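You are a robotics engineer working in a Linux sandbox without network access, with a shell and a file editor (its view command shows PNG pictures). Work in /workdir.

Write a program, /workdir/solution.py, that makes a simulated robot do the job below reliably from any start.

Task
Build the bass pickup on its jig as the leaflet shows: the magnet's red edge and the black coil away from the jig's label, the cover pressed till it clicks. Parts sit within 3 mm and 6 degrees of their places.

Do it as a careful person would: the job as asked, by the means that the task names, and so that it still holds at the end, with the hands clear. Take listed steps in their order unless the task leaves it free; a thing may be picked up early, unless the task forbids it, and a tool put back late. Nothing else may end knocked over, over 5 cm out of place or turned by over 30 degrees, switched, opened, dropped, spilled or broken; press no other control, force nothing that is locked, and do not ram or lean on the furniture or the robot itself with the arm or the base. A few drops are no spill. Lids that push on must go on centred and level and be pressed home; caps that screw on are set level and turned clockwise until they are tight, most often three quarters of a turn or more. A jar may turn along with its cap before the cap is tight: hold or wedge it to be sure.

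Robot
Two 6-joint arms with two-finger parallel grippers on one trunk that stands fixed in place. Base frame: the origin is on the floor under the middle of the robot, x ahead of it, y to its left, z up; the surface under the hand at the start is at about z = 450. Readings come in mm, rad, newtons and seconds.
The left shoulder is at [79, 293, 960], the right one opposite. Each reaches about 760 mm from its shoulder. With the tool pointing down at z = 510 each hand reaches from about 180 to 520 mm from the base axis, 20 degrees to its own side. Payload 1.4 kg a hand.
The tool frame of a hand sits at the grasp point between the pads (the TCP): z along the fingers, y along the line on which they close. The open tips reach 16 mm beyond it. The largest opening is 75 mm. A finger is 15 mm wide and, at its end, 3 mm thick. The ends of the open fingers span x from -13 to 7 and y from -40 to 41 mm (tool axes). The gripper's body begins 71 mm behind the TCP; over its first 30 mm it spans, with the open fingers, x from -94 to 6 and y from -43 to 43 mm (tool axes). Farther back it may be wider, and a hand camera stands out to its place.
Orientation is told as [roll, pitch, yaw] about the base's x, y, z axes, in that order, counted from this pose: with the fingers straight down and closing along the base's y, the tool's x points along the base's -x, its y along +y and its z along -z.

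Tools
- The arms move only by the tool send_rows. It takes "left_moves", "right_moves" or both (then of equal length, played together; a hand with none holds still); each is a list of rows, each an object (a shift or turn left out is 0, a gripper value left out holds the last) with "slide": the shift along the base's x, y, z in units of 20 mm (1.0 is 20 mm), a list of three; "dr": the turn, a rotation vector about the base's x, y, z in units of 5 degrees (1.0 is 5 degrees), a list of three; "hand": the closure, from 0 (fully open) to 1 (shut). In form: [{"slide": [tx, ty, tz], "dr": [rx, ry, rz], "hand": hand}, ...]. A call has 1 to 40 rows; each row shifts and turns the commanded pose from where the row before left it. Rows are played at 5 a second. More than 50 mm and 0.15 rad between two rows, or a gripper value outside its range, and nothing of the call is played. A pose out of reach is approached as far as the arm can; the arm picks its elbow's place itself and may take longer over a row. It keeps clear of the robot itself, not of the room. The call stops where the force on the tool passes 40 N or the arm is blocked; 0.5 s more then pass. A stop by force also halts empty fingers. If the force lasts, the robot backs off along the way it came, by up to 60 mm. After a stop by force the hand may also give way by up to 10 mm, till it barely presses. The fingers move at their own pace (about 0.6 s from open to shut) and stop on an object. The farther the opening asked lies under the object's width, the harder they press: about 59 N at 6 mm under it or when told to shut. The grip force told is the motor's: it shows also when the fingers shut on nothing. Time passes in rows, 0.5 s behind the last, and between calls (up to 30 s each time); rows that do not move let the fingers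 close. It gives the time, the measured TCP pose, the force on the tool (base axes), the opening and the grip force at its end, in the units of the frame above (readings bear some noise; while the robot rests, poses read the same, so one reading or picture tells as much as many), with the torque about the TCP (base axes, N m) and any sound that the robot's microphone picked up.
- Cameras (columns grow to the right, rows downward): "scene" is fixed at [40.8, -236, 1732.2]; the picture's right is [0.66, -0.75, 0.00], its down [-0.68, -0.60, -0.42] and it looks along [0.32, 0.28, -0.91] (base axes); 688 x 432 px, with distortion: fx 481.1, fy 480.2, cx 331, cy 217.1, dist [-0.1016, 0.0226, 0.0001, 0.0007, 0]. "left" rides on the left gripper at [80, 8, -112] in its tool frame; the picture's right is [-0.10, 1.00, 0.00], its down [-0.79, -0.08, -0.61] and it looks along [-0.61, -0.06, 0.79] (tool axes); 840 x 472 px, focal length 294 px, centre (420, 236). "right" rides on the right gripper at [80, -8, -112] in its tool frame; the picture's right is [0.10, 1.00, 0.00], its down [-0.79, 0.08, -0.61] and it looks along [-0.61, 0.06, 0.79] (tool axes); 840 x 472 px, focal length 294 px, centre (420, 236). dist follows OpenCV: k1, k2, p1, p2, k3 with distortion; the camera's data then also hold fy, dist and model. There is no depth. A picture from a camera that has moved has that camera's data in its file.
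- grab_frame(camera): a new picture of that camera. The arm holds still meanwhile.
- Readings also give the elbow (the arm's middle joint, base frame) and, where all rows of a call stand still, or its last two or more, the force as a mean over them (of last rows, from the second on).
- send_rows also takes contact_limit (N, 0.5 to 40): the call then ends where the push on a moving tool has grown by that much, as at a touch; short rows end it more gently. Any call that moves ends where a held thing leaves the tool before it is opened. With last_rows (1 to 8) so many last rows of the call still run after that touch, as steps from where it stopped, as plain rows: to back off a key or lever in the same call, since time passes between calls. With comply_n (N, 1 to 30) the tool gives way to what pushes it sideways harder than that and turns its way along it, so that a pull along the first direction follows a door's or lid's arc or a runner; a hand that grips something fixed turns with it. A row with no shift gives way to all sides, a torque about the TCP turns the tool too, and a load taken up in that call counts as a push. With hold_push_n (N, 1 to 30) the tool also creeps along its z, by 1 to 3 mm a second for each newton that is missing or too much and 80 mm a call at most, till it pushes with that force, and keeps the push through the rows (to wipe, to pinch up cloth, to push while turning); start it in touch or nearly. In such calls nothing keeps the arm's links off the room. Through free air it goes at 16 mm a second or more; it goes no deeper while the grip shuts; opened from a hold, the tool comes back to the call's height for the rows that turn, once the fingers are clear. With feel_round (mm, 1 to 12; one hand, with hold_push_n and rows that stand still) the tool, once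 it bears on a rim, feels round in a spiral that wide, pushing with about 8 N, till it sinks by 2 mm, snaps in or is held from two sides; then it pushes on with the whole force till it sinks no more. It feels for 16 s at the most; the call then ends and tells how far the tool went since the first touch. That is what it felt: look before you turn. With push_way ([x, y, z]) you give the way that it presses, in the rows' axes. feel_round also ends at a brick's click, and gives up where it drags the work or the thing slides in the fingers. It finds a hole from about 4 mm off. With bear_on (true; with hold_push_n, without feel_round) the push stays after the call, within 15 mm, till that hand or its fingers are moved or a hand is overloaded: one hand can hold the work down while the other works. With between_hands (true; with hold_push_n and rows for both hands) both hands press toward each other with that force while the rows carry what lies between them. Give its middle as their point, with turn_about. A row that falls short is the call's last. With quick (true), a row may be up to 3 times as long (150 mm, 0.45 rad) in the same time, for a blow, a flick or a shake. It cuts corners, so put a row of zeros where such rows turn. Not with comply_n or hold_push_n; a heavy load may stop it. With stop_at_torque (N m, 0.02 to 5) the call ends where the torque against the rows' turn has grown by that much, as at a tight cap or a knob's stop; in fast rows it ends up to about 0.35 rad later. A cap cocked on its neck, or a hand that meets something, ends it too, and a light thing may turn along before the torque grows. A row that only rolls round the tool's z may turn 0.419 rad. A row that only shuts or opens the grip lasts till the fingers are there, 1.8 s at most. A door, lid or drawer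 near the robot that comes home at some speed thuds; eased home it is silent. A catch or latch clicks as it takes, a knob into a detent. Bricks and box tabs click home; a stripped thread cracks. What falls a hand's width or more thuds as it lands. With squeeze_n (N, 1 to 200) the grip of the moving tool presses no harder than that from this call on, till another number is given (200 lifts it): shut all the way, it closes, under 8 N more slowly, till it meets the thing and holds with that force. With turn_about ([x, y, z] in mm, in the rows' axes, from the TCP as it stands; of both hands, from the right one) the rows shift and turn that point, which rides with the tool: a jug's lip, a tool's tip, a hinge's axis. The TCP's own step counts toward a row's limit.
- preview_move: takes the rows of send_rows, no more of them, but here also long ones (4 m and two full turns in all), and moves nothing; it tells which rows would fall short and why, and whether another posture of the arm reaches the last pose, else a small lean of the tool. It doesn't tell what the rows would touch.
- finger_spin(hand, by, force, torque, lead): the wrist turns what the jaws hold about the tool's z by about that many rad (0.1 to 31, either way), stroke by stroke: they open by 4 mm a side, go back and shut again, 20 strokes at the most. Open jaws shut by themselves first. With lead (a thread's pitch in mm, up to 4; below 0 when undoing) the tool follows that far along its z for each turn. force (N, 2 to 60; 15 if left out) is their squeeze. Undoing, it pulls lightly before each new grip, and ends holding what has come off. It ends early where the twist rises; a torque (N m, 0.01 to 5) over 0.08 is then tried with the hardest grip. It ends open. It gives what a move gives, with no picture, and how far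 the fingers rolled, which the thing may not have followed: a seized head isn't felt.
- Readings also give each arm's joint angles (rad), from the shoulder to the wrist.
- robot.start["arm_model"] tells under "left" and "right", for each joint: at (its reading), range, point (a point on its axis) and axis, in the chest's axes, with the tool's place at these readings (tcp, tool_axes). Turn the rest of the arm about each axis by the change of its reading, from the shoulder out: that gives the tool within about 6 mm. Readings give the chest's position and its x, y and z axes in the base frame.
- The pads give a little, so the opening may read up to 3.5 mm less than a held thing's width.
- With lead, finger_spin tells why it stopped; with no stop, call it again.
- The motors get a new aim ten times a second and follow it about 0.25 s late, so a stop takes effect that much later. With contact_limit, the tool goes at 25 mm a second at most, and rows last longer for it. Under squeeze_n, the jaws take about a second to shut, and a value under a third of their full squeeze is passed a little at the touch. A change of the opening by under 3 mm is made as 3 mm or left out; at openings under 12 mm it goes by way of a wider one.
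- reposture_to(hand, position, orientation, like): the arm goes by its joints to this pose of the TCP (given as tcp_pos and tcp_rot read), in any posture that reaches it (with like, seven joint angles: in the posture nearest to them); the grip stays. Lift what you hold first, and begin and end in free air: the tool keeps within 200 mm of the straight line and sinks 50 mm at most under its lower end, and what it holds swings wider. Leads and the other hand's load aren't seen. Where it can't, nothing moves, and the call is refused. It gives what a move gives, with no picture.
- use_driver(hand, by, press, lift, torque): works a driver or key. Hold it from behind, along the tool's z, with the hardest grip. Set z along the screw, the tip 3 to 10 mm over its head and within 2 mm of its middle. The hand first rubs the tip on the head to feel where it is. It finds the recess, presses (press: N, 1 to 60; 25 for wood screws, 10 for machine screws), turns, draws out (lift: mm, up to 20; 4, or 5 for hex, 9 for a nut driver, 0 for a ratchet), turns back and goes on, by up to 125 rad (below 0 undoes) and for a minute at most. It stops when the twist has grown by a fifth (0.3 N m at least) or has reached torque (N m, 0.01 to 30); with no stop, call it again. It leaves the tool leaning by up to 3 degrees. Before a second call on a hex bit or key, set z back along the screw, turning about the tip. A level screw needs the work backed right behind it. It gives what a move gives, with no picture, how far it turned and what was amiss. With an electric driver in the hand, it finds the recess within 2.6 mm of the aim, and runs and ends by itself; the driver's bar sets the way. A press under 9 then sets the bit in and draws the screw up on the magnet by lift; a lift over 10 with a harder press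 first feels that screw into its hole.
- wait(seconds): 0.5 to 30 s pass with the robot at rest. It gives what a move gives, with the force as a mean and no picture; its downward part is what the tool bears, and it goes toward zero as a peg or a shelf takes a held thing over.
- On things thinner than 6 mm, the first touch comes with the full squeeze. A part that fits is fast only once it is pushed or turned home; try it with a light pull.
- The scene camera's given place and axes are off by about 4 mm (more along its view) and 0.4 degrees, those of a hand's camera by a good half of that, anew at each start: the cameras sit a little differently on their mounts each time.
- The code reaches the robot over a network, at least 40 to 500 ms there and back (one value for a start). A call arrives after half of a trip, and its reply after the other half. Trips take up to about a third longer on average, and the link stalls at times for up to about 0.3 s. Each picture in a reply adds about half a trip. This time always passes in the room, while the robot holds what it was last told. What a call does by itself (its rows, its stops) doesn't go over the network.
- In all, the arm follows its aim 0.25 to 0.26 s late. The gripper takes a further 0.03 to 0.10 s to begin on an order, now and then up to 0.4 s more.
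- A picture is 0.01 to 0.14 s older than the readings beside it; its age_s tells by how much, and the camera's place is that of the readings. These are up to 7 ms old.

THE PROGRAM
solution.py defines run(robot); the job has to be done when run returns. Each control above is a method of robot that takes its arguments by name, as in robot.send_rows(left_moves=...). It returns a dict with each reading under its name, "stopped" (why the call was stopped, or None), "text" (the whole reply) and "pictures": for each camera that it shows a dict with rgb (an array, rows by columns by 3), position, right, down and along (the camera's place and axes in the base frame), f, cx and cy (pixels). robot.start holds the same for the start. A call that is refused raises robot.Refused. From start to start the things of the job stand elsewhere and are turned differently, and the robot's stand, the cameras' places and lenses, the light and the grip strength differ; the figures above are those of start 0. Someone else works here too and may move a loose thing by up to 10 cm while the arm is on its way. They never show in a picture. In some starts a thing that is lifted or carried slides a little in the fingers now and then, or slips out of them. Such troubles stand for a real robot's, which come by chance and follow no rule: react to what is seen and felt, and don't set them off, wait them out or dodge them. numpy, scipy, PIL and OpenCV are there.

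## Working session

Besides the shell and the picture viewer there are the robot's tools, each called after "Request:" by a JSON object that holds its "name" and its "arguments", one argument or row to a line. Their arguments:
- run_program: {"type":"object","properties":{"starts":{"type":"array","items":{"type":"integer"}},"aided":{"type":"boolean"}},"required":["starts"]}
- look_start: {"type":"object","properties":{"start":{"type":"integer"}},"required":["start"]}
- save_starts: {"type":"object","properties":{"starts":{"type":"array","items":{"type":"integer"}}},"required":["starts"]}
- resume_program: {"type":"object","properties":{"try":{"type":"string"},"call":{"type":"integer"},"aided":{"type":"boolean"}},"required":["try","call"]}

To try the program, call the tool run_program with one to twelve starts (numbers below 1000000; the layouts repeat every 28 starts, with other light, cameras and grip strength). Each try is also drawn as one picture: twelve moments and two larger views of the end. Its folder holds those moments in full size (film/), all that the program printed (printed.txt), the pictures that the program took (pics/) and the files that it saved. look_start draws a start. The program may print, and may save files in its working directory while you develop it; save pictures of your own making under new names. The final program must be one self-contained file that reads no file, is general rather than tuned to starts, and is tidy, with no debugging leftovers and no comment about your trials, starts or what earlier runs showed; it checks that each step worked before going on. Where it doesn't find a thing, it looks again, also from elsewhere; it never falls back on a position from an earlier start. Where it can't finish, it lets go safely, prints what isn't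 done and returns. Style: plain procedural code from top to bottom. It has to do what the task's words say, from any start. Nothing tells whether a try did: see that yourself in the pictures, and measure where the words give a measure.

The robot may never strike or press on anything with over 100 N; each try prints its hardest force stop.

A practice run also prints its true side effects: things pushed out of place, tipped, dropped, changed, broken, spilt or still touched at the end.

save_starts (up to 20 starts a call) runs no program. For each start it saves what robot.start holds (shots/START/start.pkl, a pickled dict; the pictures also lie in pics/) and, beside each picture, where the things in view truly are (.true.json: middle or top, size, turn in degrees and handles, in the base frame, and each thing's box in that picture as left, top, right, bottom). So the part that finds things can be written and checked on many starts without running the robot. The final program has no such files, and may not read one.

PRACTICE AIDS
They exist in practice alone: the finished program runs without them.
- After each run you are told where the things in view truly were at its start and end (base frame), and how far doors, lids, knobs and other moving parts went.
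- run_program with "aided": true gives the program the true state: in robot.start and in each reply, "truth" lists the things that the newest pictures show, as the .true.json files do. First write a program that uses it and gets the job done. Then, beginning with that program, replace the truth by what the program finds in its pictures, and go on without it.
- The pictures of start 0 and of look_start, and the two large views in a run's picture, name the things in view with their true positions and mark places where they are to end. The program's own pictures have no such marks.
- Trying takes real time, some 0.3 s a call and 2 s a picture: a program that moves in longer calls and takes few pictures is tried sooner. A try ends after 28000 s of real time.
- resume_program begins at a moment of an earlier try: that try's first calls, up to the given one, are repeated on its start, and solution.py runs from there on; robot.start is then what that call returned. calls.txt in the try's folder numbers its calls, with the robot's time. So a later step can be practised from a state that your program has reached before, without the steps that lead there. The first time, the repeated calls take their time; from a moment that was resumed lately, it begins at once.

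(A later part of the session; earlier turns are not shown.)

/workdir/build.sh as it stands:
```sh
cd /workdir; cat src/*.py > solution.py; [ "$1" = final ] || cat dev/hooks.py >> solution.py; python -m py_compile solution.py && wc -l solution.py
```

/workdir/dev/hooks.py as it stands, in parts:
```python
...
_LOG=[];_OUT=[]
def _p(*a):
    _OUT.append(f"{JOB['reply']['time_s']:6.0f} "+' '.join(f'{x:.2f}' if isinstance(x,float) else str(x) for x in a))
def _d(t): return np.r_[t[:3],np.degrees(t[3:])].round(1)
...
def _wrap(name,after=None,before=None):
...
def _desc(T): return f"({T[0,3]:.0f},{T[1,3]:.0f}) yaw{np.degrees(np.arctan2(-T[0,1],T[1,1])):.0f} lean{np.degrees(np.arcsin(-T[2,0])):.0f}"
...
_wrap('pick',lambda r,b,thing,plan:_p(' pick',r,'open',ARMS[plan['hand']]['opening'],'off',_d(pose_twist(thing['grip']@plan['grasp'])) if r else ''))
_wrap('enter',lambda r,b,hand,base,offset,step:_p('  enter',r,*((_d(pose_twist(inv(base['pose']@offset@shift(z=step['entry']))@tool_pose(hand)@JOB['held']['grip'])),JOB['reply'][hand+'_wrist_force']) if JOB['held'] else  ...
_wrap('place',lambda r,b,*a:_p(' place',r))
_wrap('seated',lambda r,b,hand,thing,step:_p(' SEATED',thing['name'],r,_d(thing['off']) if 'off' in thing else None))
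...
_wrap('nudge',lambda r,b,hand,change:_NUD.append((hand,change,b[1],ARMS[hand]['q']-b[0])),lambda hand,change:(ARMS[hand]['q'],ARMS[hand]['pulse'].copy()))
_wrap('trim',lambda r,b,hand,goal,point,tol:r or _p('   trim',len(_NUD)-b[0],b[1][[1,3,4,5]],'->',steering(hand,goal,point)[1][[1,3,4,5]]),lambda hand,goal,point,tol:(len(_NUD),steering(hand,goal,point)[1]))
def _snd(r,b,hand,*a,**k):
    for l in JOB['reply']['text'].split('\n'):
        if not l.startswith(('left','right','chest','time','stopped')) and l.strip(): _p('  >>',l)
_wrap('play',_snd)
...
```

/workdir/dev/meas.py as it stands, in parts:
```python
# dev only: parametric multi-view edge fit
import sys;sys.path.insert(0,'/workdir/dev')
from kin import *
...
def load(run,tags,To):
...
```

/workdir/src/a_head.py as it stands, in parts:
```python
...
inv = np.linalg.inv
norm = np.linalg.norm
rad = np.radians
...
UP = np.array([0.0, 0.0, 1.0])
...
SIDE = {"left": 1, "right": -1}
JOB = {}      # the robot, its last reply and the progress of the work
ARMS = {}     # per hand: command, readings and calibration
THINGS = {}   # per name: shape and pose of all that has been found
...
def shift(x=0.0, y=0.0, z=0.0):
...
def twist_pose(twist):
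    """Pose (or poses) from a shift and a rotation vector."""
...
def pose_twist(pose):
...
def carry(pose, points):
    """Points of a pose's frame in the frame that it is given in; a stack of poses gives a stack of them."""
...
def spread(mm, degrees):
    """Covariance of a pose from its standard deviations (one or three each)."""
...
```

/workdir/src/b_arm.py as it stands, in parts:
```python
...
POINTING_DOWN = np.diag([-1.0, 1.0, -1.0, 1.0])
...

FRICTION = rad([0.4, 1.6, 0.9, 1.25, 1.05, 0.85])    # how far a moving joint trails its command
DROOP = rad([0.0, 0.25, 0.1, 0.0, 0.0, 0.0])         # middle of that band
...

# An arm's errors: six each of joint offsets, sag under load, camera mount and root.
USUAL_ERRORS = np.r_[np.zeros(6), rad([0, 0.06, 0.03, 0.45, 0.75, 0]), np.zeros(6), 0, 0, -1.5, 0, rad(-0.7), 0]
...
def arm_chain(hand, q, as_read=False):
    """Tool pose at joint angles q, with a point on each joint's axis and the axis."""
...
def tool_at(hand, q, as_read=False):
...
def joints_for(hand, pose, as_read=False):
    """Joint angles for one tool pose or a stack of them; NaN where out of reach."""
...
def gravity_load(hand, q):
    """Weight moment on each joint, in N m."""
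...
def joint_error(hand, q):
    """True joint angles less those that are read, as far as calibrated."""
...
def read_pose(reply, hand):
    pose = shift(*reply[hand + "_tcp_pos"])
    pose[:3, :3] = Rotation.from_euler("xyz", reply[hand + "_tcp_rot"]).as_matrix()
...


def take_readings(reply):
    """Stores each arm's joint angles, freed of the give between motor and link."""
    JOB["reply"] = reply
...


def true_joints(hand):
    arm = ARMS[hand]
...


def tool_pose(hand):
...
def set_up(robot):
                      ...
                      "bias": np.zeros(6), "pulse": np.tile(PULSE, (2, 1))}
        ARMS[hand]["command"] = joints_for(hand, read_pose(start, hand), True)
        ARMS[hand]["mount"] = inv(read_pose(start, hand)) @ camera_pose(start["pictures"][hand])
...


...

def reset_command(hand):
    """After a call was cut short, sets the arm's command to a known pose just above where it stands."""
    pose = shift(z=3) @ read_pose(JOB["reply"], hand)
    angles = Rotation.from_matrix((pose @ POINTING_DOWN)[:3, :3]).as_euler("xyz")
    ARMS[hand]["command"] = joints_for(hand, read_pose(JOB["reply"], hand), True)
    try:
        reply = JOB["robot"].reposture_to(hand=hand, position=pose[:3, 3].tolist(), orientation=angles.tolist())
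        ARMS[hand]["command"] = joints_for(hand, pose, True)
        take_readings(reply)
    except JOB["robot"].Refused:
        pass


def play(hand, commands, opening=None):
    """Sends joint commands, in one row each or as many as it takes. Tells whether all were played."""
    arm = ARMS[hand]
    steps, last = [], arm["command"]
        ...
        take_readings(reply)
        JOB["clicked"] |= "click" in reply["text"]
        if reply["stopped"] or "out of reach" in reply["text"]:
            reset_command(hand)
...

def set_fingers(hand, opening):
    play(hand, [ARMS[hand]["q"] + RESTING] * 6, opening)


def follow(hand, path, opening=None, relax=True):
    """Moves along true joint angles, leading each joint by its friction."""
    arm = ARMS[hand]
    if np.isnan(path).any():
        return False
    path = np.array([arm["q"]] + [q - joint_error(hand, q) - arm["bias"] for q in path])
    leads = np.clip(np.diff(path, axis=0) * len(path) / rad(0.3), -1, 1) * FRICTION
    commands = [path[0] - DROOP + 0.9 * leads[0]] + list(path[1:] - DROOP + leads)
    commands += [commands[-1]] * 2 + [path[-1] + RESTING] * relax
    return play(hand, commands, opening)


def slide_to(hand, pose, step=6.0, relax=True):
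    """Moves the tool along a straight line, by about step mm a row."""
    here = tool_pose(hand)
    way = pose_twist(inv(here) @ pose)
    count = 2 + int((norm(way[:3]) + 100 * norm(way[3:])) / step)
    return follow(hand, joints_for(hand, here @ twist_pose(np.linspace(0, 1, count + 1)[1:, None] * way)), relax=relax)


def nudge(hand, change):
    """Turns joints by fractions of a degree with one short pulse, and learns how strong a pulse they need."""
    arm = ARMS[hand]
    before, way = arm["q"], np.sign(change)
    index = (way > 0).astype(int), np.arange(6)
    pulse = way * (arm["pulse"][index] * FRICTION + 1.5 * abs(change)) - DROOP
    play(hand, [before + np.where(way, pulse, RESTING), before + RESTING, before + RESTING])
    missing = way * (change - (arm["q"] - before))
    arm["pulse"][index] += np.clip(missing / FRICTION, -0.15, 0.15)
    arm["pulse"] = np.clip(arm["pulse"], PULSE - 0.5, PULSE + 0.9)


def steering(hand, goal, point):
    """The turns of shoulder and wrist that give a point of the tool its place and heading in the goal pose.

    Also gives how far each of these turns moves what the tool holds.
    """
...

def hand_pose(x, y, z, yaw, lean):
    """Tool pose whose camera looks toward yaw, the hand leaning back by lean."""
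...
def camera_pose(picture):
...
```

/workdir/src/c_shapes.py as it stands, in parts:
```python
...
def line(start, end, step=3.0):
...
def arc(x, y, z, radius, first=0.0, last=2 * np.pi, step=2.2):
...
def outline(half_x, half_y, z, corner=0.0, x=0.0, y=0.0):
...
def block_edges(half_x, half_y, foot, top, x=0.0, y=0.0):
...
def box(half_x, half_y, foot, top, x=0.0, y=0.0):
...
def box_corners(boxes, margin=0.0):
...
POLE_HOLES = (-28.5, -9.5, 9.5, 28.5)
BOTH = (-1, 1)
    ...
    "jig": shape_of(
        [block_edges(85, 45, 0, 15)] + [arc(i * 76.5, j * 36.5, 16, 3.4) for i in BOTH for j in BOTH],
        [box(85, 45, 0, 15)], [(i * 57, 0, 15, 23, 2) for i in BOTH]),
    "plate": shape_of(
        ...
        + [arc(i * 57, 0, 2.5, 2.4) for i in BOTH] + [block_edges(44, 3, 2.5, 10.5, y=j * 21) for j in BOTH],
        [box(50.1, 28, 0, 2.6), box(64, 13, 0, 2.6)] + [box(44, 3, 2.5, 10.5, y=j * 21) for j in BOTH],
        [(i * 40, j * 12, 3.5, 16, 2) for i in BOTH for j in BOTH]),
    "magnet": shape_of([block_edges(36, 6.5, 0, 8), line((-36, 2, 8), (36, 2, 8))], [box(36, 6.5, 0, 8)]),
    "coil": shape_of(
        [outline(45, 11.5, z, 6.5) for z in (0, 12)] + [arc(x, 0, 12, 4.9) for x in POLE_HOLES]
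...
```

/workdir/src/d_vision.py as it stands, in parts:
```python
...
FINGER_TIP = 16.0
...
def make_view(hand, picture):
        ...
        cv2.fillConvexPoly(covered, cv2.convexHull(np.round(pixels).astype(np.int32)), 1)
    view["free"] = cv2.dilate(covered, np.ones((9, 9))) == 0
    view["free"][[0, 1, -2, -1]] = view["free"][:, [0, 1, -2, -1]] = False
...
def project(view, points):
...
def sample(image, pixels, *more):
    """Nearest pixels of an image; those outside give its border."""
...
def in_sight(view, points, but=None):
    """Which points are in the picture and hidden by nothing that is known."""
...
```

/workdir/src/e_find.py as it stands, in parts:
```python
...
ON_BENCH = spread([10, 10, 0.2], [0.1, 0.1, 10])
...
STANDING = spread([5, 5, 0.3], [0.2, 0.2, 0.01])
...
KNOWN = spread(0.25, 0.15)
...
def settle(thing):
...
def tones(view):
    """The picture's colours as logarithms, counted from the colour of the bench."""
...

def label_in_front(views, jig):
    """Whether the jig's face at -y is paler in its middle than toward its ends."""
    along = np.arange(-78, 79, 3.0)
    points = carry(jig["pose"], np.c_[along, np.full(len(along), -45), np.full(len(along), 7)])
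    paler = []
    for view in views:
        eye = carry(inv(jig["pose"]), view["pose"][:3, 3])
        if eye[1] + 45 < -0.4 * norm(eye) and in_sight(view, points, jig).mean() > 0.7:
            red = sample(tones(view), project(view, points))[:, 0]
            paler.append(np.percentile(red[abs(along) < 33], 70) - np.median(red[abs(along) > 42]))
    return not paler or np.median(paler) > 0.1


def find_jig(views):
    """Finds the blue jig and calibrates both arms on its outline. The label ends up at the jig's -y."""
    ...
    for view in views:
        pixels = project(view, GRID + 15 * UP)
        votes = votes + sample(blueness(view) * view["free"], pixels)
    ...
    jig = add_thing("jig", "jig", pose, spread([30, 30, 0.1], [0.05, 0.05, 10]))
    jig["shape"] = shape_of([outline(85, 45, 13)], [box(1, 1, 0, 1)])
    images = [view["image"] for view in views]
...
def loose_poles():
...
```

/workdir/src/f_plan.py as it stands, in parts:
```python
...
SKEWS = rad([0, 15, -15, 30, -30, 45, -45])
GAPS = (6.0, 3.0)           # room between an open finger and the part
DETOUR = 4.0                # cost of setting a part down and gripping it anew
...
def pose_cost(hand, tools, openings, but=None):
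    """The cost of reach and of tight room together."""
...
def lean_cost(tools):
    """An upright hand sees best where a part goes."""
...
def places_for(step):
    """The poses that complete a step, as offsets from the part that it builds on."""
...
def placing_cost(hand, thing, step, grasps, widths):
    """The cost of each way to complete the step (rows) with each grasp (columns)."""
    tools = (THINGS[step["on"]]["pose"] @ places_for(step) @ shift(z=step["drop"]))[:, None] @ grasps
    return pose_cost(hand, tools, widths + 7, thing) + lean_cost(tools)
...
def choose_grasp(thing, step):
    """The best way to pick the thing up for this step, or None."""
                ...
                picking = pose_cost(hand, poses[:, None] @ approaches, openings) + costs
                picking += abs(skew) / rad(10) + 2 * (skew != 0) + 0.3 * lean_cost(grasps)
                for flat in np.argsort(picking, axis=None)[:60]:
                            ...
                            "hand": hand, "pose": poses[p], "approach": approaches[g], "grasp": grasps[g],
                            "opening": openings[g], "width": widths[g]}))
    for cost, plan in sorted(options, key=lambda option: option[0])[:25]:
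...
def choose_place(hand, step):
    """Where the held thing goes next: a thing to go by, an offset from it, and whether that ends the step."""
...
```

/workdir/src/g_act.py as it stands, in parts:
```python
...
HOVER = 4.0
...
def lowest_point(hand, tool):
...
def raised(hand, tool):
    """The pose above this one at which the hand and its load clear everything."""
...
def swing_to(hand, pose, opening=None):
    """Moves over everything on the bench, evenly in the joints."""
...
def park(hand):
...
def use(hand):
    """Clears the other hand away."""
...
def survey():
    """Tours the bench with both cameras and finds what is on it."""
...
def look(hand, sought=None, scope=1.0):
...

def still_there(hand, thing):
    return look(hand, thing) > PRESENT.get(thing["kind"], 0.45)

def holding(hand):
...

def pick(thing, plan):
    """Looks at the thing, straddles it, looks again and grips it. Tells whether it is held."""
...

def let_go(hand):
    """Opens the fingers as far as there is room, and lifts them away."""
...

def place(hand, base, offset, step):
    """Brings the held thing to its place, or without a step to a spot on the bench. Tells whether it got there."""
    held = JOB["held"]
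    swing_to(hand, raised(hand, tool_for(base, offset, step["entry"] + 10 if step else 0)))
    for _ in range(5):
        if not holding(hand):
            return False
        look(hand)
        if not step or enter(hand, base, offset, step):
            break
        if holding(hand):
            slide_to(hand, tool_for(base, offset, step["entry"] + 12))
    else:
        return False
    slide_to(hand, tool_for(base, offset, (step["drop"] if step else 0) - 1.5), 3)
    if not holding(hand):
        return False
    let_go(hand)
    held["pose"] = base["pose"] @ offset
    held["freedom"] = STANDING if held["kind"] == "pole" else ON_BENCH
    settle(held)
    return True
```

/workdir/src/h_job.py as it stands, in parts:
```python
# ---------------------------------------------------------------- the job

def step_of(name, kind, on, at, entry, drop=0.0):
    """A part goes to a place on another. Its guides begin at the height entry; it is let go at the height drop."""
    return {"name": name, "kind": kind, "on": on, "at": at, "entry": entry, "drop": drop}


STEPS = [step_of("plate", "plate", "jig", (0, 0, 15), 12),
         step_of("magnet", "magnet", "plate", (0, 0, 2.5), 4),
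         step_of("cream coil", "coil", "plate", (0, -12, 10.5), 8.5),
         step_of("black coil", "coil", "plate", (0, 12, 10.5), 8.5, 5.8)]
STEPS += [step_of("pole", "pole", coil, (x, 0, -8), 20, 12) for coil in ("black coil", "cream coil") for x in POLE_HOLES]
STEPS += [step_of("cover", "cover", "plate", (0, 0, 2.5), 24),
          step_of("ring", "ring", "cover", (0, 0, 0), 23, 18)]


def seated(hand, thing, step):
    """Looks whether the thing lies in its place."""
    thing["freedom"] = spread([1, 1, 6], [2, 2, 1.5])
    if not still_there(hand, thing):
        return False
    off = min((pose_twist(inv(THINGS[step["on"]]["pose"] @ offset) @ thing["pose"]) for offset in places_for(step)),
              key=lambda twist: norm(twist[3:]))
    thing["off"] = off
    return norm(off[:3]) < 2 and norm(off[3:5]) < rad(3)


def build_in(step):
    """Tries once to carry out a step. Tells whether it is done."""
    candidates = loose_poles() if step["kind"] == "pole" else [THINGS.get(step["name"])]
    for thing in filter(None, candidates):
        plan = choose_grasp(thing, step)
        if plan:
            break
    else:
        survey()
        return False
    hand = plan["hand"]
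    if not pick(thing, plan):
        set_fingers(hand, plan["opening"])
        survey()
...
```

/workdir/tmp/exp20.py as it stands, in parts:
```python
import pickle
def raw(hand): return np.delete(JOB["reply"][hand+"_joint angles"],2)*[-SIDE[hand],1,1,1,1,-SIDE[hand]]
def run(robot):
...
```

View /workdir/tmp/a.png

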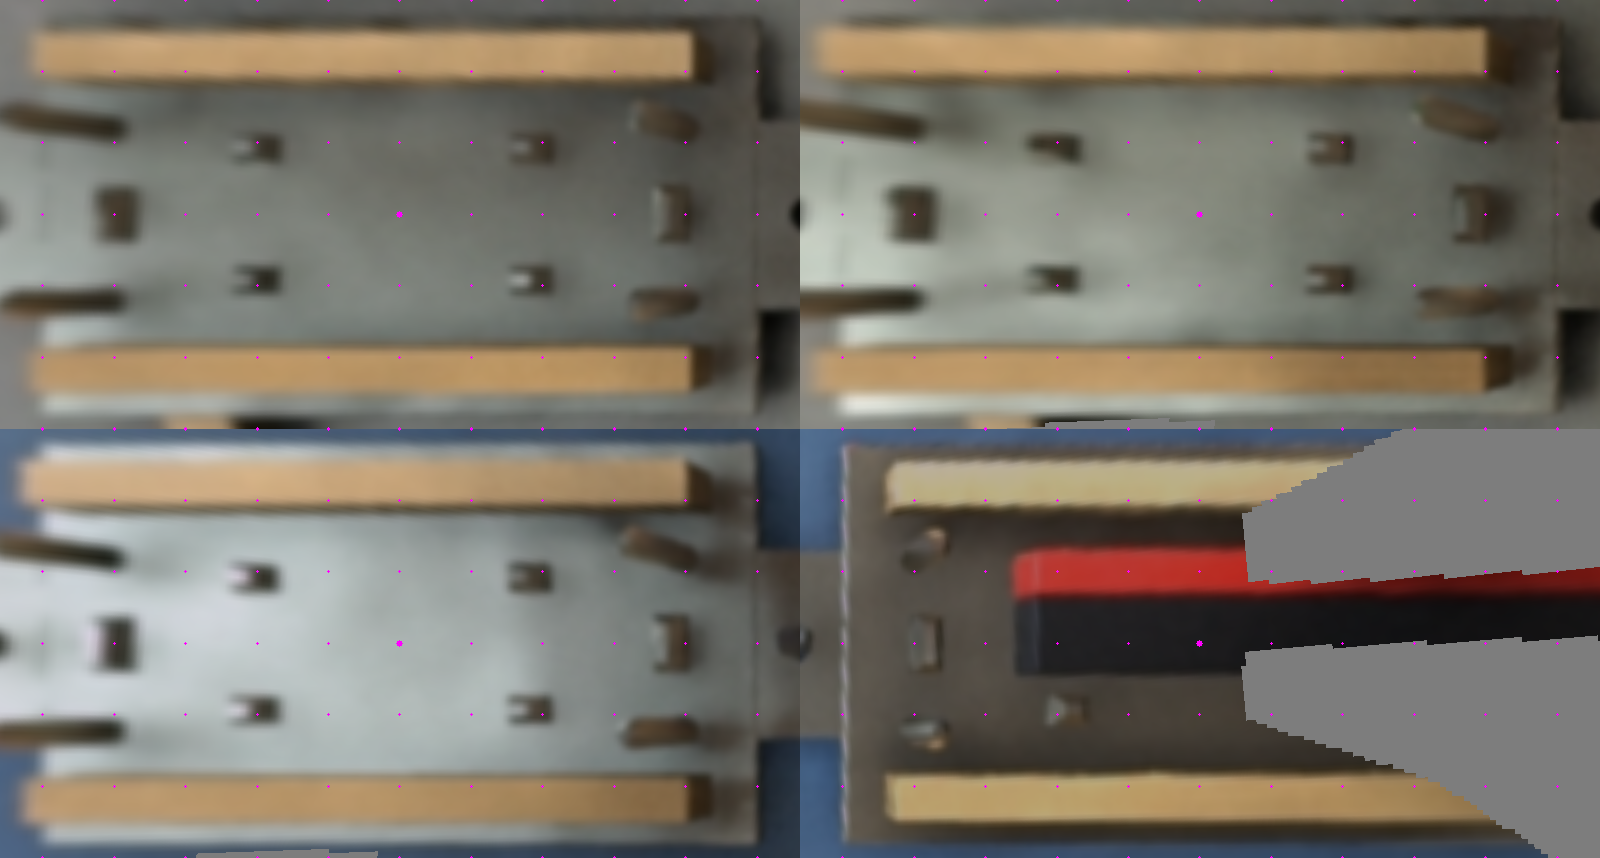

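```bash
cd /workdir && cp -r src src_v14 && python - <<'E'
import re
def sub(f,a,b,c=1):
    s=open(f).read()
    assert s.count(a)>=1,(f,a)
    assert c!=1 or s.count(a)==1,(f,a,s.count(a))
    open(f,'w').write(s.replace(a,b))
def between(f,a,b,new):
    s=open(f).read();i=s.index(a);j=s.index(b,i) if b else len(s)
    open(f,'w').write(s[:i]+new+s[j:])
B='src/b_arm.py'
between(B,'FRICTION = ','# An arm','''FRICTION = rad([0.4, 0.5, 1.0, 1.25, 1.1, 0.8])       # how far a moving joint trails its command
LOAD_FRICTION = rad([0.0, 0.125, 0.0, 0.0, 0.0, 0.0])  # and how much more for each N m
DROOP = rad([0.0, 0.1, 0.3, 0.0, 0.0, 0.0])           # middle of that band
BACKLASH = rad([0.065, 0.0, 0.0, 0.0, 0.065, 0.03])   # reading minus link, by the side that is driven
FLEX = np.array([0.12, 0.04, 0.04, 0.04, 0.05, 0.05])
STIFFNESS = np.array([80, 80, 80, 10, 10, 10])        # N m for each rad of command beyond the joint
RESTING = rad([0.2, -0.1, -0.3, 0.0, 0.37, 0.3])      # command less reading at which a joint does not creep
PULSE = np.array([1.8, 1.55, 1.5, 1.25, 1.4, 1.25])   # the shortest pulse that moves a joint, in units of its friction
STEERED = np.array([0, 1, 0, 1, 1, 1])                # the joints that make fine corrections

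''')
between(B,'def take_readings','def true_joints','''def friction(hand, q):
    return FRICTION + LOAD_FRICTION * abs(gravity_load(hand, q))


def read_joints(reply, hand):
    """The joint angles as read, refined by the tool's position, which is told more finely."""
    q = np.delete(reply[hand + "_joint angles"], 2) * [-SIDE[hand], 1, 1, 1, 1, -SIDE[hand]]
    tool, points, axes = arm_chain(hand, q, True)
    return q + np.linalg.pinv(np.cross(axes, tool[:3, 3] - points).T) @ (reply[hand + "_tcp_pos"] - tool[:3, 3])


def take_readings(reply):
    """Stores each arm's joint angles, freed of the give between motor and link."""
    JOB["reply"] = reply
    JOB["clicked"] |= "click" in reply["text"]
    for hand, arm in ARMS.items():
        q = read_joints(reply, hand)
        lead = arm["command"] - q
        arm["q"] = q - BACKLASH * np.tanh(lead / (0.1 * FRICTION)) - FLEX * lead
        arm["opening"] = reply[hand + "_opening"]


''')
between(B,'        ARMS[hand]["command"] = joints_for(hand, read_pose(start','# -----','''        ARMS[hand]["command"] = read_joints(start, hand)
        ARMS[hand]["mount"] = inv(read_pose(start, hand)) @ camera_pose(start["pictures"][hand])
    take_readings(start)
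    for hand in SIDE:
        reset_command(hand)


''')
between(B,'def reset_command','def play','''def reset_command(hand):
    """Where the arm's command is not known, sets it to a pose just above where the arm stands."""
    arm = ARMS[hand]
    arm["command"] = read_joints(JOB["reply"], hand)
    pose = shift(z=3) @ tool_at(hand, arm["command"], True)
    angles = Rotation.from_matrix((pose @ POINTING_DOWN)[:3, :3]).as_euler("xyz")
    try:
        reply = JOB["robot"].reposture_to(hand=hand, position=pose[:3, 3].tolist(), orientation=angles.tolist())
        arm["command"] = joints_for(hand, pose, True)
        take_readings(reply)
    except JOB["robot"].Refused:
        pass
    arm["rest"] = arm["command"]


''')
sub(B,'''        JOB["clicked"] |= "click" in reply["text"]
        if reply''','''        if reply''')
between(B,'def set_fingers','def hand_pose','''def set_fingers(hand, opening):
    play(hand, [ARMS[hand]["command"]] * 6, opening)


def follow(hand, path, opening=None):
    """Moves along true joint angles, leading each joint by its friction, and lets the joints rest."""
    arm = ARMS[hand]
    if np.isnan(path).any():
        return False
    path = np.array([arm["q"]] + [q - joint_error(hand, q) - arm["bias"] for q in path])
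    leads = np.clip(np.diff(path, axis=0) * len(path) / rad(0.3), -1, 1) * friction(hand, path[-1])
    commands = [path[0] - DROOP + 0.9 * leads[0]] + list(path[1:] - DROOP + leads)
    arm["rest"] = path[-1] + RESTING
    return play(hand, commands + [commands[-1]] * 2 + [(commands[-1] + arm["rest"]) / 2, arm["rest"]], opening)


def slide_to(hand, pose, step=3.0):
    """Moves the tool along a straight line, by about step mm a row."""
    here = tool_pose(hand)
    way = pose_twist(inv(here) @ pose)
    count = 2 + int((norm(way[:3]) + 100 * norm(way[3:])) / step)
    return follow(hand, joints_for(hand, here @ twist_pose(np.linspace(0, 1, count + 1)[1:, None] * way)))


def nudge(hand, change):
    """Turns joints by fractions of a degree with one short pulse, and learns how strong a pulse they need."""
    arm = ARMS[hand]
    before, way, band = arm["q"], np.sign(change), friction(hand, arm["q"])
    index = (way > 0).astype(int), np.arange(6)
    pulse = before + way * (arm["pulse"][index] * band + 2.2 * abs(change)) - DROOP
    rest = np.where(way, before + change / 2 + RESTING, arm["rest"])
    play(hand, [np.where(way, pulse, rest), rest, rest])
    arm["rest"] = np.where(way, arm["q"] + RESTING, arm["rest"])
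    arm["pulse"][index] += np.clip(way * (change - (arm["q"] - before)) / band, -0.12, 0.12)
    arm["pulse"] = np.clip(arm["pulse"], PULSE - 0.5, PULSE + 0.9)


def work_frame():
    """What is being steered, in the tool's frame: the held thing, or else the fingertips."""
    return JOB["held"]["grip"] if JOB["held"] else shift(z=FINGER_TIP)


def work_pose(hand):
    return tool_pose(hand) @ work_frame()


def joint_effects(hand, q):
    """How the work frame moves with each joint: along x, y and z, and about the upright."""
    tool, points, axes = arm_chain(hand, q)
    return np.c_[np.cross(axes, (tool @ work_frame())[:3, 3] - points), axes[:, 2]]


def dip(hand, depth):
    """Lowers the work frame by the shoulder alone, so that it keeps its line. Tells whether it sank that far."""
    arm = ARMS[hand]
    top, per_mm = work_pose(hand)[2, 3], -1 / joint_effects(hand, true_joints(hand))[1, 2]
    command = arm["rest"].copy()
    command[1] = arm["q"][1] - DROOP[1] + 0.7 * friction(hand, arm["q"])[1]
    for _ in range(int(depth + 12) // 2):
        command[1] += 2 * per_mm
        if not play(hand, np.linspace(arm["command"], command, 3)[1:]):
            break
        if work_pose(hand)[2, 3] < top - depth:
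            return True
    return False


def press(hand, force):
    """Pushes straight down, harder and harder, until something clicks or the force is reached; then lets up."""
    arm = ARMS[hand]
    start, rest = work_pose(hand), arm["rest"]
    for push in np.arange(4, force + 1, 3):
        torques = -push / 1000 * joint_effects(hand, true_joints(hand))[:, 2]
        lead = torques / STIFFNESS
        command = rest + lead + np.clip(lead, -FRICTION, FRICTION) * (abs(torques) > 1)
        if not play(hand, list(np.linspace(arm["command"], command, 4)[1:]) + [command]):
            return
        if JOB["clicked"] or norm((work_pose(hand) - start)[:2, 3]) > 7:
            break
    play(hand, np.linspace(arm["command"], rest, 7)[1:])


''')
C='src/c_shapes.py'
sub(C,'''[block_edges(85, 45, 0, 15)] + [arc(i * 76.5, j * 36.5, 16, 3.4) for i in BOTH for j in BOTH],
        [box(85, 45, 0, 15)], [(i * 57, 0, 15, 23, 2) for i in BOTH]),''','''[block_edges(85, 45, 0, 16)] + [arc(i * 76.5, j * 36.5, 17, 3.4) for i in BOTH for j in BOTH],
        [box(85, 45, 0, 16)], [(i * 57, 0, 16, 24, 2) for i in BOTH]),''')
sub(C,''' + [box(44, 3, 2.5, 10.5, y=j * 21) for j in BOTH],
''',''' + [box(44, 3, 2.5, 10.5, y=j * 21) for j in BOTH]
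        + [box(2.5, 1.5, 2.5, 6, i * 19, j * 9) for i in BOTH for j in BOTH]
        + [box(1.3, 1.3, 2.5, 18, i * 40, j * 12) for i in BOTH for j in BOTH],
''')
D='src/d_vision.py'
sub(D,'np.ones((9, 9))) == 0','np.ones((5, 5))) == 0')
F='src/e_find.py'
between(F,'def label_in_front','def find_jig','''def label_in_front(views, jig):
    """Whether the jig's face at -y is less blue in its middle than toward its ends, unless it cannot be seen."""
    along = np.arange(-78, 79, 3.0)
    points = carry(jig["pose"], np.c_[along, np.full(len(along), -45), np.full(len(along), 7.5)])
    paler = []
    for view in views:
        eye = carry(inv(jig["pose"]), view["pose"][:3, 3])
        if eye[1] + 45 < -0.25 * norm(eye) and in_sight(view, points, jig).mean() > 0.7:
            blue = sample(tones(view), project(view, points)) @ [-1, 0, 1]
            paler.append(np.median(blue[abs(along) > 42]) - np.median(blue[abs(along) < 33]))
    return len(paler) < 2 or np.median(paler) > 0.15


''')
sub(F,'GRID + 15 * UP','GRID + 16 * UP')
sub(F,'outline(85, 45, 13)','outline(85, 45, 14)')
P='src/f_plan.py'
sub(P,'GAPS = (6.0, 3.0)           #','GAPS = (9.0, 6.0, 3.5)      #')
sub(P,'+ 0.3 * lean_cost(grasps)','+ 0.3 * lean_cost(grasps) + 3 / gap')
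sub(P,'''"opening": openings[g], "width": widths[g]}''','''"opening": openings[g], "width": widths[g], "gap": gap}''')
sub(P,'shift(z=step["drop"]))[:, None] @ grasps','shift(z=step["drop"] + 1))[:, None] @ grasps')
G='src/g_act.py'
between(G,'def pick(','def let_go','''def line_up(hand, base, offset, hover, tolerance, slack):
    """Looks and nudges until the work frame hovers so high over a pose, on the line that the shoulder takes to it.

    The pose is an offset from a base thing. The tolerance, which holds across that line, is eased from look
    to look; the slack holds along it. Tells whether that was achieved.
    """
    held = JOB["held"]
    span = 0 if held and held["kind"] == "pole" else held["shape"]["size"][0] if held else 20
    for count in range(24):
        if not (holding(hand) and look(hand) == 0 if held else still_there(hand, base, 0.5)):
            return False
        goal, here = base["pose"] @ offset, work_pose(hand)
        turn = Rotation.from_matrix(goal[:3, :3] @ here[:3, :3].T).as_rotvec()
        effects = joint_effects(hand, true_joints(hand)) * [1, 1, 1, span] * STEERED[:, None]
        change = np.linalg.lstsq(effects.T, np.r_[(goal - here)[:3, 3], span * turn[2]], rcond=None)[0]
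        across = change[3:] @ effects[3:]
        across -= effects[1] * across[2] / effects[1, 2]
        miss, high = norm(across[:2]) + abs(across[3]), (here - goal)[2, 3] - hover
        allowed = tolerance * 1.06 ** count
        trace(count, miss, high, turn, across)
        if miss < allowed and abs(high) < slack * 1.06 ** count:
            return True
        if miss > 9 or abs(high) > 8 or norm(turn[:2]) > rad(3.5):
            q = joints_for(hand, goal @ inv(work_frame()))
            slide_to(hand, tool_at(hand, q + np.eye(6)[1] * hover / joint_effects(hand, q)[1, 2]))
        else:
            change[1] += hover / effects[1, 2]
            needed = abs(change) * norm(effects, axis=1) > np.where(np.arange(6) == 1, 0.8 * slack, 0.35 * allowed)
            nudge(hand, np.clip(change, -0.012, 0.012) * needed)
    return False


def pick(thing, plan):
    """Looks at the thing, straddles it, looks again and grips it. Tells whether it is held."""
    hand, approach = plan["hand"], plan["approach"]
    thing["pose"] = plan["pose"]
    settle(thing)
    use(hand)
    if not (swing_to(hand, raised(hand, thing["pose"] @ approach), plan["opening"]) and still_there(hand, thing)):
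        return False
    top = carry(thing["pose"], box_corners(thing["shape"]["boxes"]).reshape(-1, 3))[:, 2].max()
    for height, tolerance, slack in ((top + 5 - lowest_point(hand, thing["pose"] @ approach), plan["gap"] / 3, 3.5),
                                     (0, 1.2, 1.2)):
        tool = shift(z=height) @ thing["pose"] @ approach
        slide_to(hand, tool)
        if not line_up(hand, thing, inv(thing["pose"]) @ tool @ work_frame(), 0, tolerance, slack):
            return False
    off = pose_twist(inv(work_pose(hand)) @ thing["pose"] @ approach @ work_frame())
    grip = work_frame() @ twist_pose(off * [1, 0, 1, 0, 1, 0]) @ inv(plan["grasp"] @ work_frame())
    set_fingers(hand, 0)
    thing.update({"grip": grip, "first grip": grip, "width": plan["width"]})
    JOB["held"] = thing
    if holding(hand):
        slide_to(hand, raised(hand, tool_pose(hand)), 6)
    return holding(hand)


def height_over(hand, base, offset):
    """How high the held thing's underside is over its place."""
    return (inv(base["pose"] @ offset) @ work_pose(hand))[2, 3]


def tool_for(base, offset, height):
    return base["pose"] @ offset @ shift(z=height) @ inv(work_frame())


def enter(hand, base, offset, step):
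    """Lines the held thing up over its guides and lowers it onto them. Tells whether it went on."""
    entry = offset @ shift(z=step["entry"])
    q = joints_for(hand, tool_for(base, entry, 0))
    slide_to(hand, tool_at(hand, q + np.eye(6)[1] * (HOVER + 1) / joint_effects(hand, q)[1, 2]))
    if not line_up(hand, base, entry, HOVER, step["tolerance"], 2.5):
        return False
    if not dip(hand, height_over(hand, base, entry) + 1.5):
        return False
    slide_to(hand, tool_for(base, offset, step["drop"] - 1.5), 2)
    if holding(hand):
        look(hand)
    return holding(hand) and height_over(hand, base, offset) < (step["drop"] + step["entry"]) / 2


''')
sub(G,'''def still_there(hand, thing):
    return look(hand, thing) >''','''def still_there(hand, thing, scope=1.0):
    return look(hand, thing, scope) >''')
between(G,'def place(',None,'''def place(hand, base, offset, step):
    """Brings the held thing to its place, or without a step to a spot on the bench. Tells whether it got there."""
    held = JOB["held"]
    swing_to(hand, raised(hand, tool_for(base, offset, step["entry"] + 10 if step else 0)))
    for _ in range(6):
        if not holding(hand):
            return False
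        look(hand)
        if not step:
            slide_to(hand, tool_for(base, offset, -1.5))
            break
        if enter(hand, base, offset, step):
            break
        if holding(hand):
            slide_to(hand, shift(z=step["entry"] + 12 - height_over(hand, base, offset)) @ tool_pose(hand))
    else:
        return False
    if not holding(hand):
        return False
    let_go(hand)
    held["pose"] = base["pose"] @ offset
    held["freedom"] = STANDING if held["kind"] == "pole" else ON_BENCH
    settle(held)
    return True


def push_home(thing, spot, opening, force):
    """Presses on a spot of the thing with the fingertips, their gap across its length. Tells whether it could."""
    options = []
    for hand in SIDE:
        for yaw in rad(np.arange(0, 360, 180 if opening else 15)):
            for lean in rad(np.arange(-10, 31, 5)):
                offset = hand_pose(*spot, yaw, lean)
                tool = thing["pose"] @ offset @ inv(work_frame())
                cost = pose_cost(hand, (shift(z=6) @ tool)[None], opening)[0]
                wrist = abs(joint_effects(hand, np.nan_to_num(joints_for(hand, tool)))[3:, 2]).max()
                options.append((cost + wrist / 20, hand, offset))
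    cost, hand, offset = min(options, key=lambda option: option[0])
    if not np.isfinite(cost):
        return False
    use(hand)
    swing_to(hand, raised(hand, thing["pose"] @ offset @ inv(work_frame())), opening)
    look(hand)
    slide_to(hand, shift(z=8) @ thing["pose"] @ offset @ inv(work_frame()))
    done = line_up(hand, thing, offset, 6, 1.5, 3)
    if done:
        dip(hand, 12)
        ARMS[hand]["rest"] = ARMS[hand]["q"] + RESTING
        press(hand, force)
    slide_to(hand, raised(hand, tool_pose(hand)), 5)
    return done


''')
open('src/h_job.py','w').write('''# ---------------------------------------------------------------- the job

def step_of(name, kind, on, at, entry, drop, tolerance):
    """A part goes to a place on another.

    Its guides begin at the height entry and take it within the tolerance; it is let go at the height drop.
    """
    return {"name": name, "kind": kind, "on": on, "at": at, "entry": entry, "drop": drop, "tolerance": tolerance}


STEPS = [step_of("plate", "plate", "jig", (0, 0, 16), 11, 0, 0.9),
         step_of("magnet", "magnet", "plate", (0, 0, 2.5), 4, 0, 0.9),
         step_of("cream coil", "coil", "plate", (0, -12, 10.5), 8.5, 0, 0.8),
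         step_of("black coil", "coil", "plate", (0, 12, 10.5), 8.5, 5.8, 0.8)]
STEPS += [step_of(f"pole in hole {k + 1} of the {coil}", "pole", coil, (x, 0, -8), 20, 12, 0.5)
          for coil in ("black coil", "cream coil") for k, x in enumerate(POLE_HOLES)]
STEPS += [step_of("cover", "cover", "plate", (0, 0, 2.5), 20, 4, 1.0),
          step_of("ring", "ring", "cover", (0, 0, 0), 23, 18, 0.6)]


def seated(hand, thing, step):
    """Looks whether the thing lies in its place, and if so notes it as built in."""
    thing["freedom"] = spread([1, 1, 6], [2, 2, 1.5])
    if not still_there(hand, thing, 2.5):
        return False
    places = THINGS[step["on"]]["pose"] @ places_for(step)
    place = min(places, key=lambda place: norm(pose_twist(inv(place) @ thing["pose"])[3:]))
    off = thing["off"] = pose_twist(inv(place) @ thing["pose"])
    if norm(off[:2]) > 2 or abs(off[2]) > 1.8 or norm(off[3:5]) > rad(3):
        return False
    thing.update(pose=place, loose=False, freedom=KNOWN)
    settle(thing)
    return True


def fetch(step):
    """Picks up a part for the step. Gives the hand that holds it, or None."""
    candidates = loose_poles() if step["kind"] == "pole" else [THINGS.get(step["name"])]
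    for thing in filter(None, candidates):
        plan = choose_grasp(thing, step)
        if plan:
            if pick(thing, plan):
                return plan["hand"]
            set_fingers(plan["hand"], plan["opening"])
            return None
    return None


def build_in(step):
    """Tries to carry out a step, with a change of grip if need be. Tells whether it is done."""
    for _ in range(4):
        hand = fetch(step)
        if not hand:
            return False
        thing = JOB["held"]
        look(hand)
        base, offset, final = choose_place(hand, step)
        JOB["clicked"] = False
        if not place(hand, base, offset, step if final else None):
            if holding(hand):
                raise RuntimeError("not placed")
            return False
        if final:
            if step["kind"] == "cover":
                seated(hand, thing, step)
                push_home(thing, (0, 0, 23), 0, 34)
                hand = min(SIDE, key=lambda hand: tool_pose(hand)[2, 3])
            return seated(hand, thing, step)
    return False


def run(robot):
    set_up(robot)
    for hand in SIDE:
        park(hand)
    survey()
    for step in STEPS:
        for _ in range(4):
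            if build_in(step):
                break
            survey()
        else:
            print("Not done:", step["name"])
            break
    for hand in SIDE:
        park(hand)
''')
H='dev/hooks.py'
between(H,"_wrap('enter'","_wrap('place'","""_wrap('enter',lambda r,b,hand,base,offset,step:_p('  enter',r,*((_d(pose_twist(inv(base['pose']@offset)@work_pose(hand))),JOB['reply'][hand+'_wrist_force']) if JOB['held'] else ())))
_wrap('dip',lambda r,b,hand,depth:_p('  dip',r,float(depth),(work_pose(hand)-b)[:3,3],JOB['reply'][hand+'_wrist_force']),lambda hand,depth:work_pose(hand))
_wrap('press',lambda r,b,hand,force:_p('  press',JOB['clicked'],(work_pose(hand)-b)[:3,3],_desc(b),*_F[-12:]),lambda hand,force:(_F.clear(),work_pose(hand))[1])
_wrap('push_home',lambda r,b,*a:_p(' push_home',r))
_F=[]
def trace(count,miss,high,turn,across): _OUT[-1]+=f' | {count} miss {miss:.1f} high {high:.1f} tilt {np.degrees(norm(turn[:2])):.1f}'
""")
between(H,"_wrap('trim'","def _snd","")
sub(H,"def _snd(r,b,hand,*a,**k):\n","def _snd(r,b,hand,*a,**k):\n    _F.append((JOB['reply'][hand+'_wrist_force'],work_pose(hand)[:3,3].round(1)))\n")
sub(H,"def _p(*a):\n    _OUT.append(f\"{JOB['reply']['time_s']:6.0f} \"","def _p(*a):\n    _OUT.append(f\"{JOB['reply']['time_s']:5.0f} \"")
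sub(H,"JOB['reply'][hand+'_wrist_force'],work_pose(hand)[:3,3].round(1)","JOB['reply'][hand+'_wrist_force'],work_pose(hand)[:3,3].round(1).tolist()")
E
sh build.sh; python - <<'E'
import pickle,sys
sys.path.insert(0,'/workdir/dev')
from lib import *
import glob
for s in (0,5,9):
    st=pickle.load(open(f'/workdir/shots/{s}/start.pkl','rb'))
    class R: 
        start=st
        class Refused(Exception): pass
        def reposture_to(self,**k): raise R.Refused()
    set_up(R())
    print(repr(st.get('text'))[:200])
    for h in SIDE:
        q0=np.delete(st[h+"_joint angles"], 2) * [-SIDE[h], 1, 1, 1, 1, -SIDE[h]]
        print(np.degrees(read_joints(st,h)-q0), st[h+'_tcp_pos']-tool_at(h,q0,True)[:3,3])
E
```

```text
1701 solution.py
'time_s: 0.0\nleft_tcp_pos: [351.2, 188.3, 962.2]\nleft_tcp_rot: [0.011, -0.018, -0.009]\nleft_wrist_force: [-0.1, -0.5, 0.6]\nleft_wrist_torque: [0.0, -0.03, 0.01]\nleft_opening: 75.0\nleft_grasp_for
[-0.04  0.01  0.03  0.02 -0.02 -0.  ] [-0.31 -0.16 -0.19]
[-0.07 -0.01  0.07  0.07  0.04 -0.  ] [-0.75 -0.09 -0.16]
'time_s: 0.0\nleft_tcp_pos: [260.7, 464.9, 958.4]\nleft_tcp_rot: [-0.002, 0.017, 0.014]\nleft_wrist_force: [0.3, 0.5, -1.5]\nleft_wrist_torque: [0.04, 0.02, -0.02]\nleft_opening: 75.0\nleft_grasp_forc
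[0.02 0.02 0.04 0.02 0.01 0.  ] [-0.32 -0.05 -0.23]
[-0.   -0.04  0.04  0.06  0.   -0.01] [-0.35 -0.26  0.08]
'time_s: 0.0\nleft_tcp_pos: [310.5, 117.1, 990.4]\nleft_tcp_rot: [-0.028, -0.004, -0.02]\nleft_wrist_force: [0.5, 0.0, 0.8]\nleft_wrist_torque: [-0.01, -0.02, 0.02]\nleft_opening: 74.9\nleft_grasp_for
[-0.05 -0.03  0.02  0.05 -0.03 -0.  ] [-0.49 -0.14  0.1 ]
[-0.08 -0.02 -0.03 -0.01  0.06 -0.01] [-0.23 -0.51  0.18]
```

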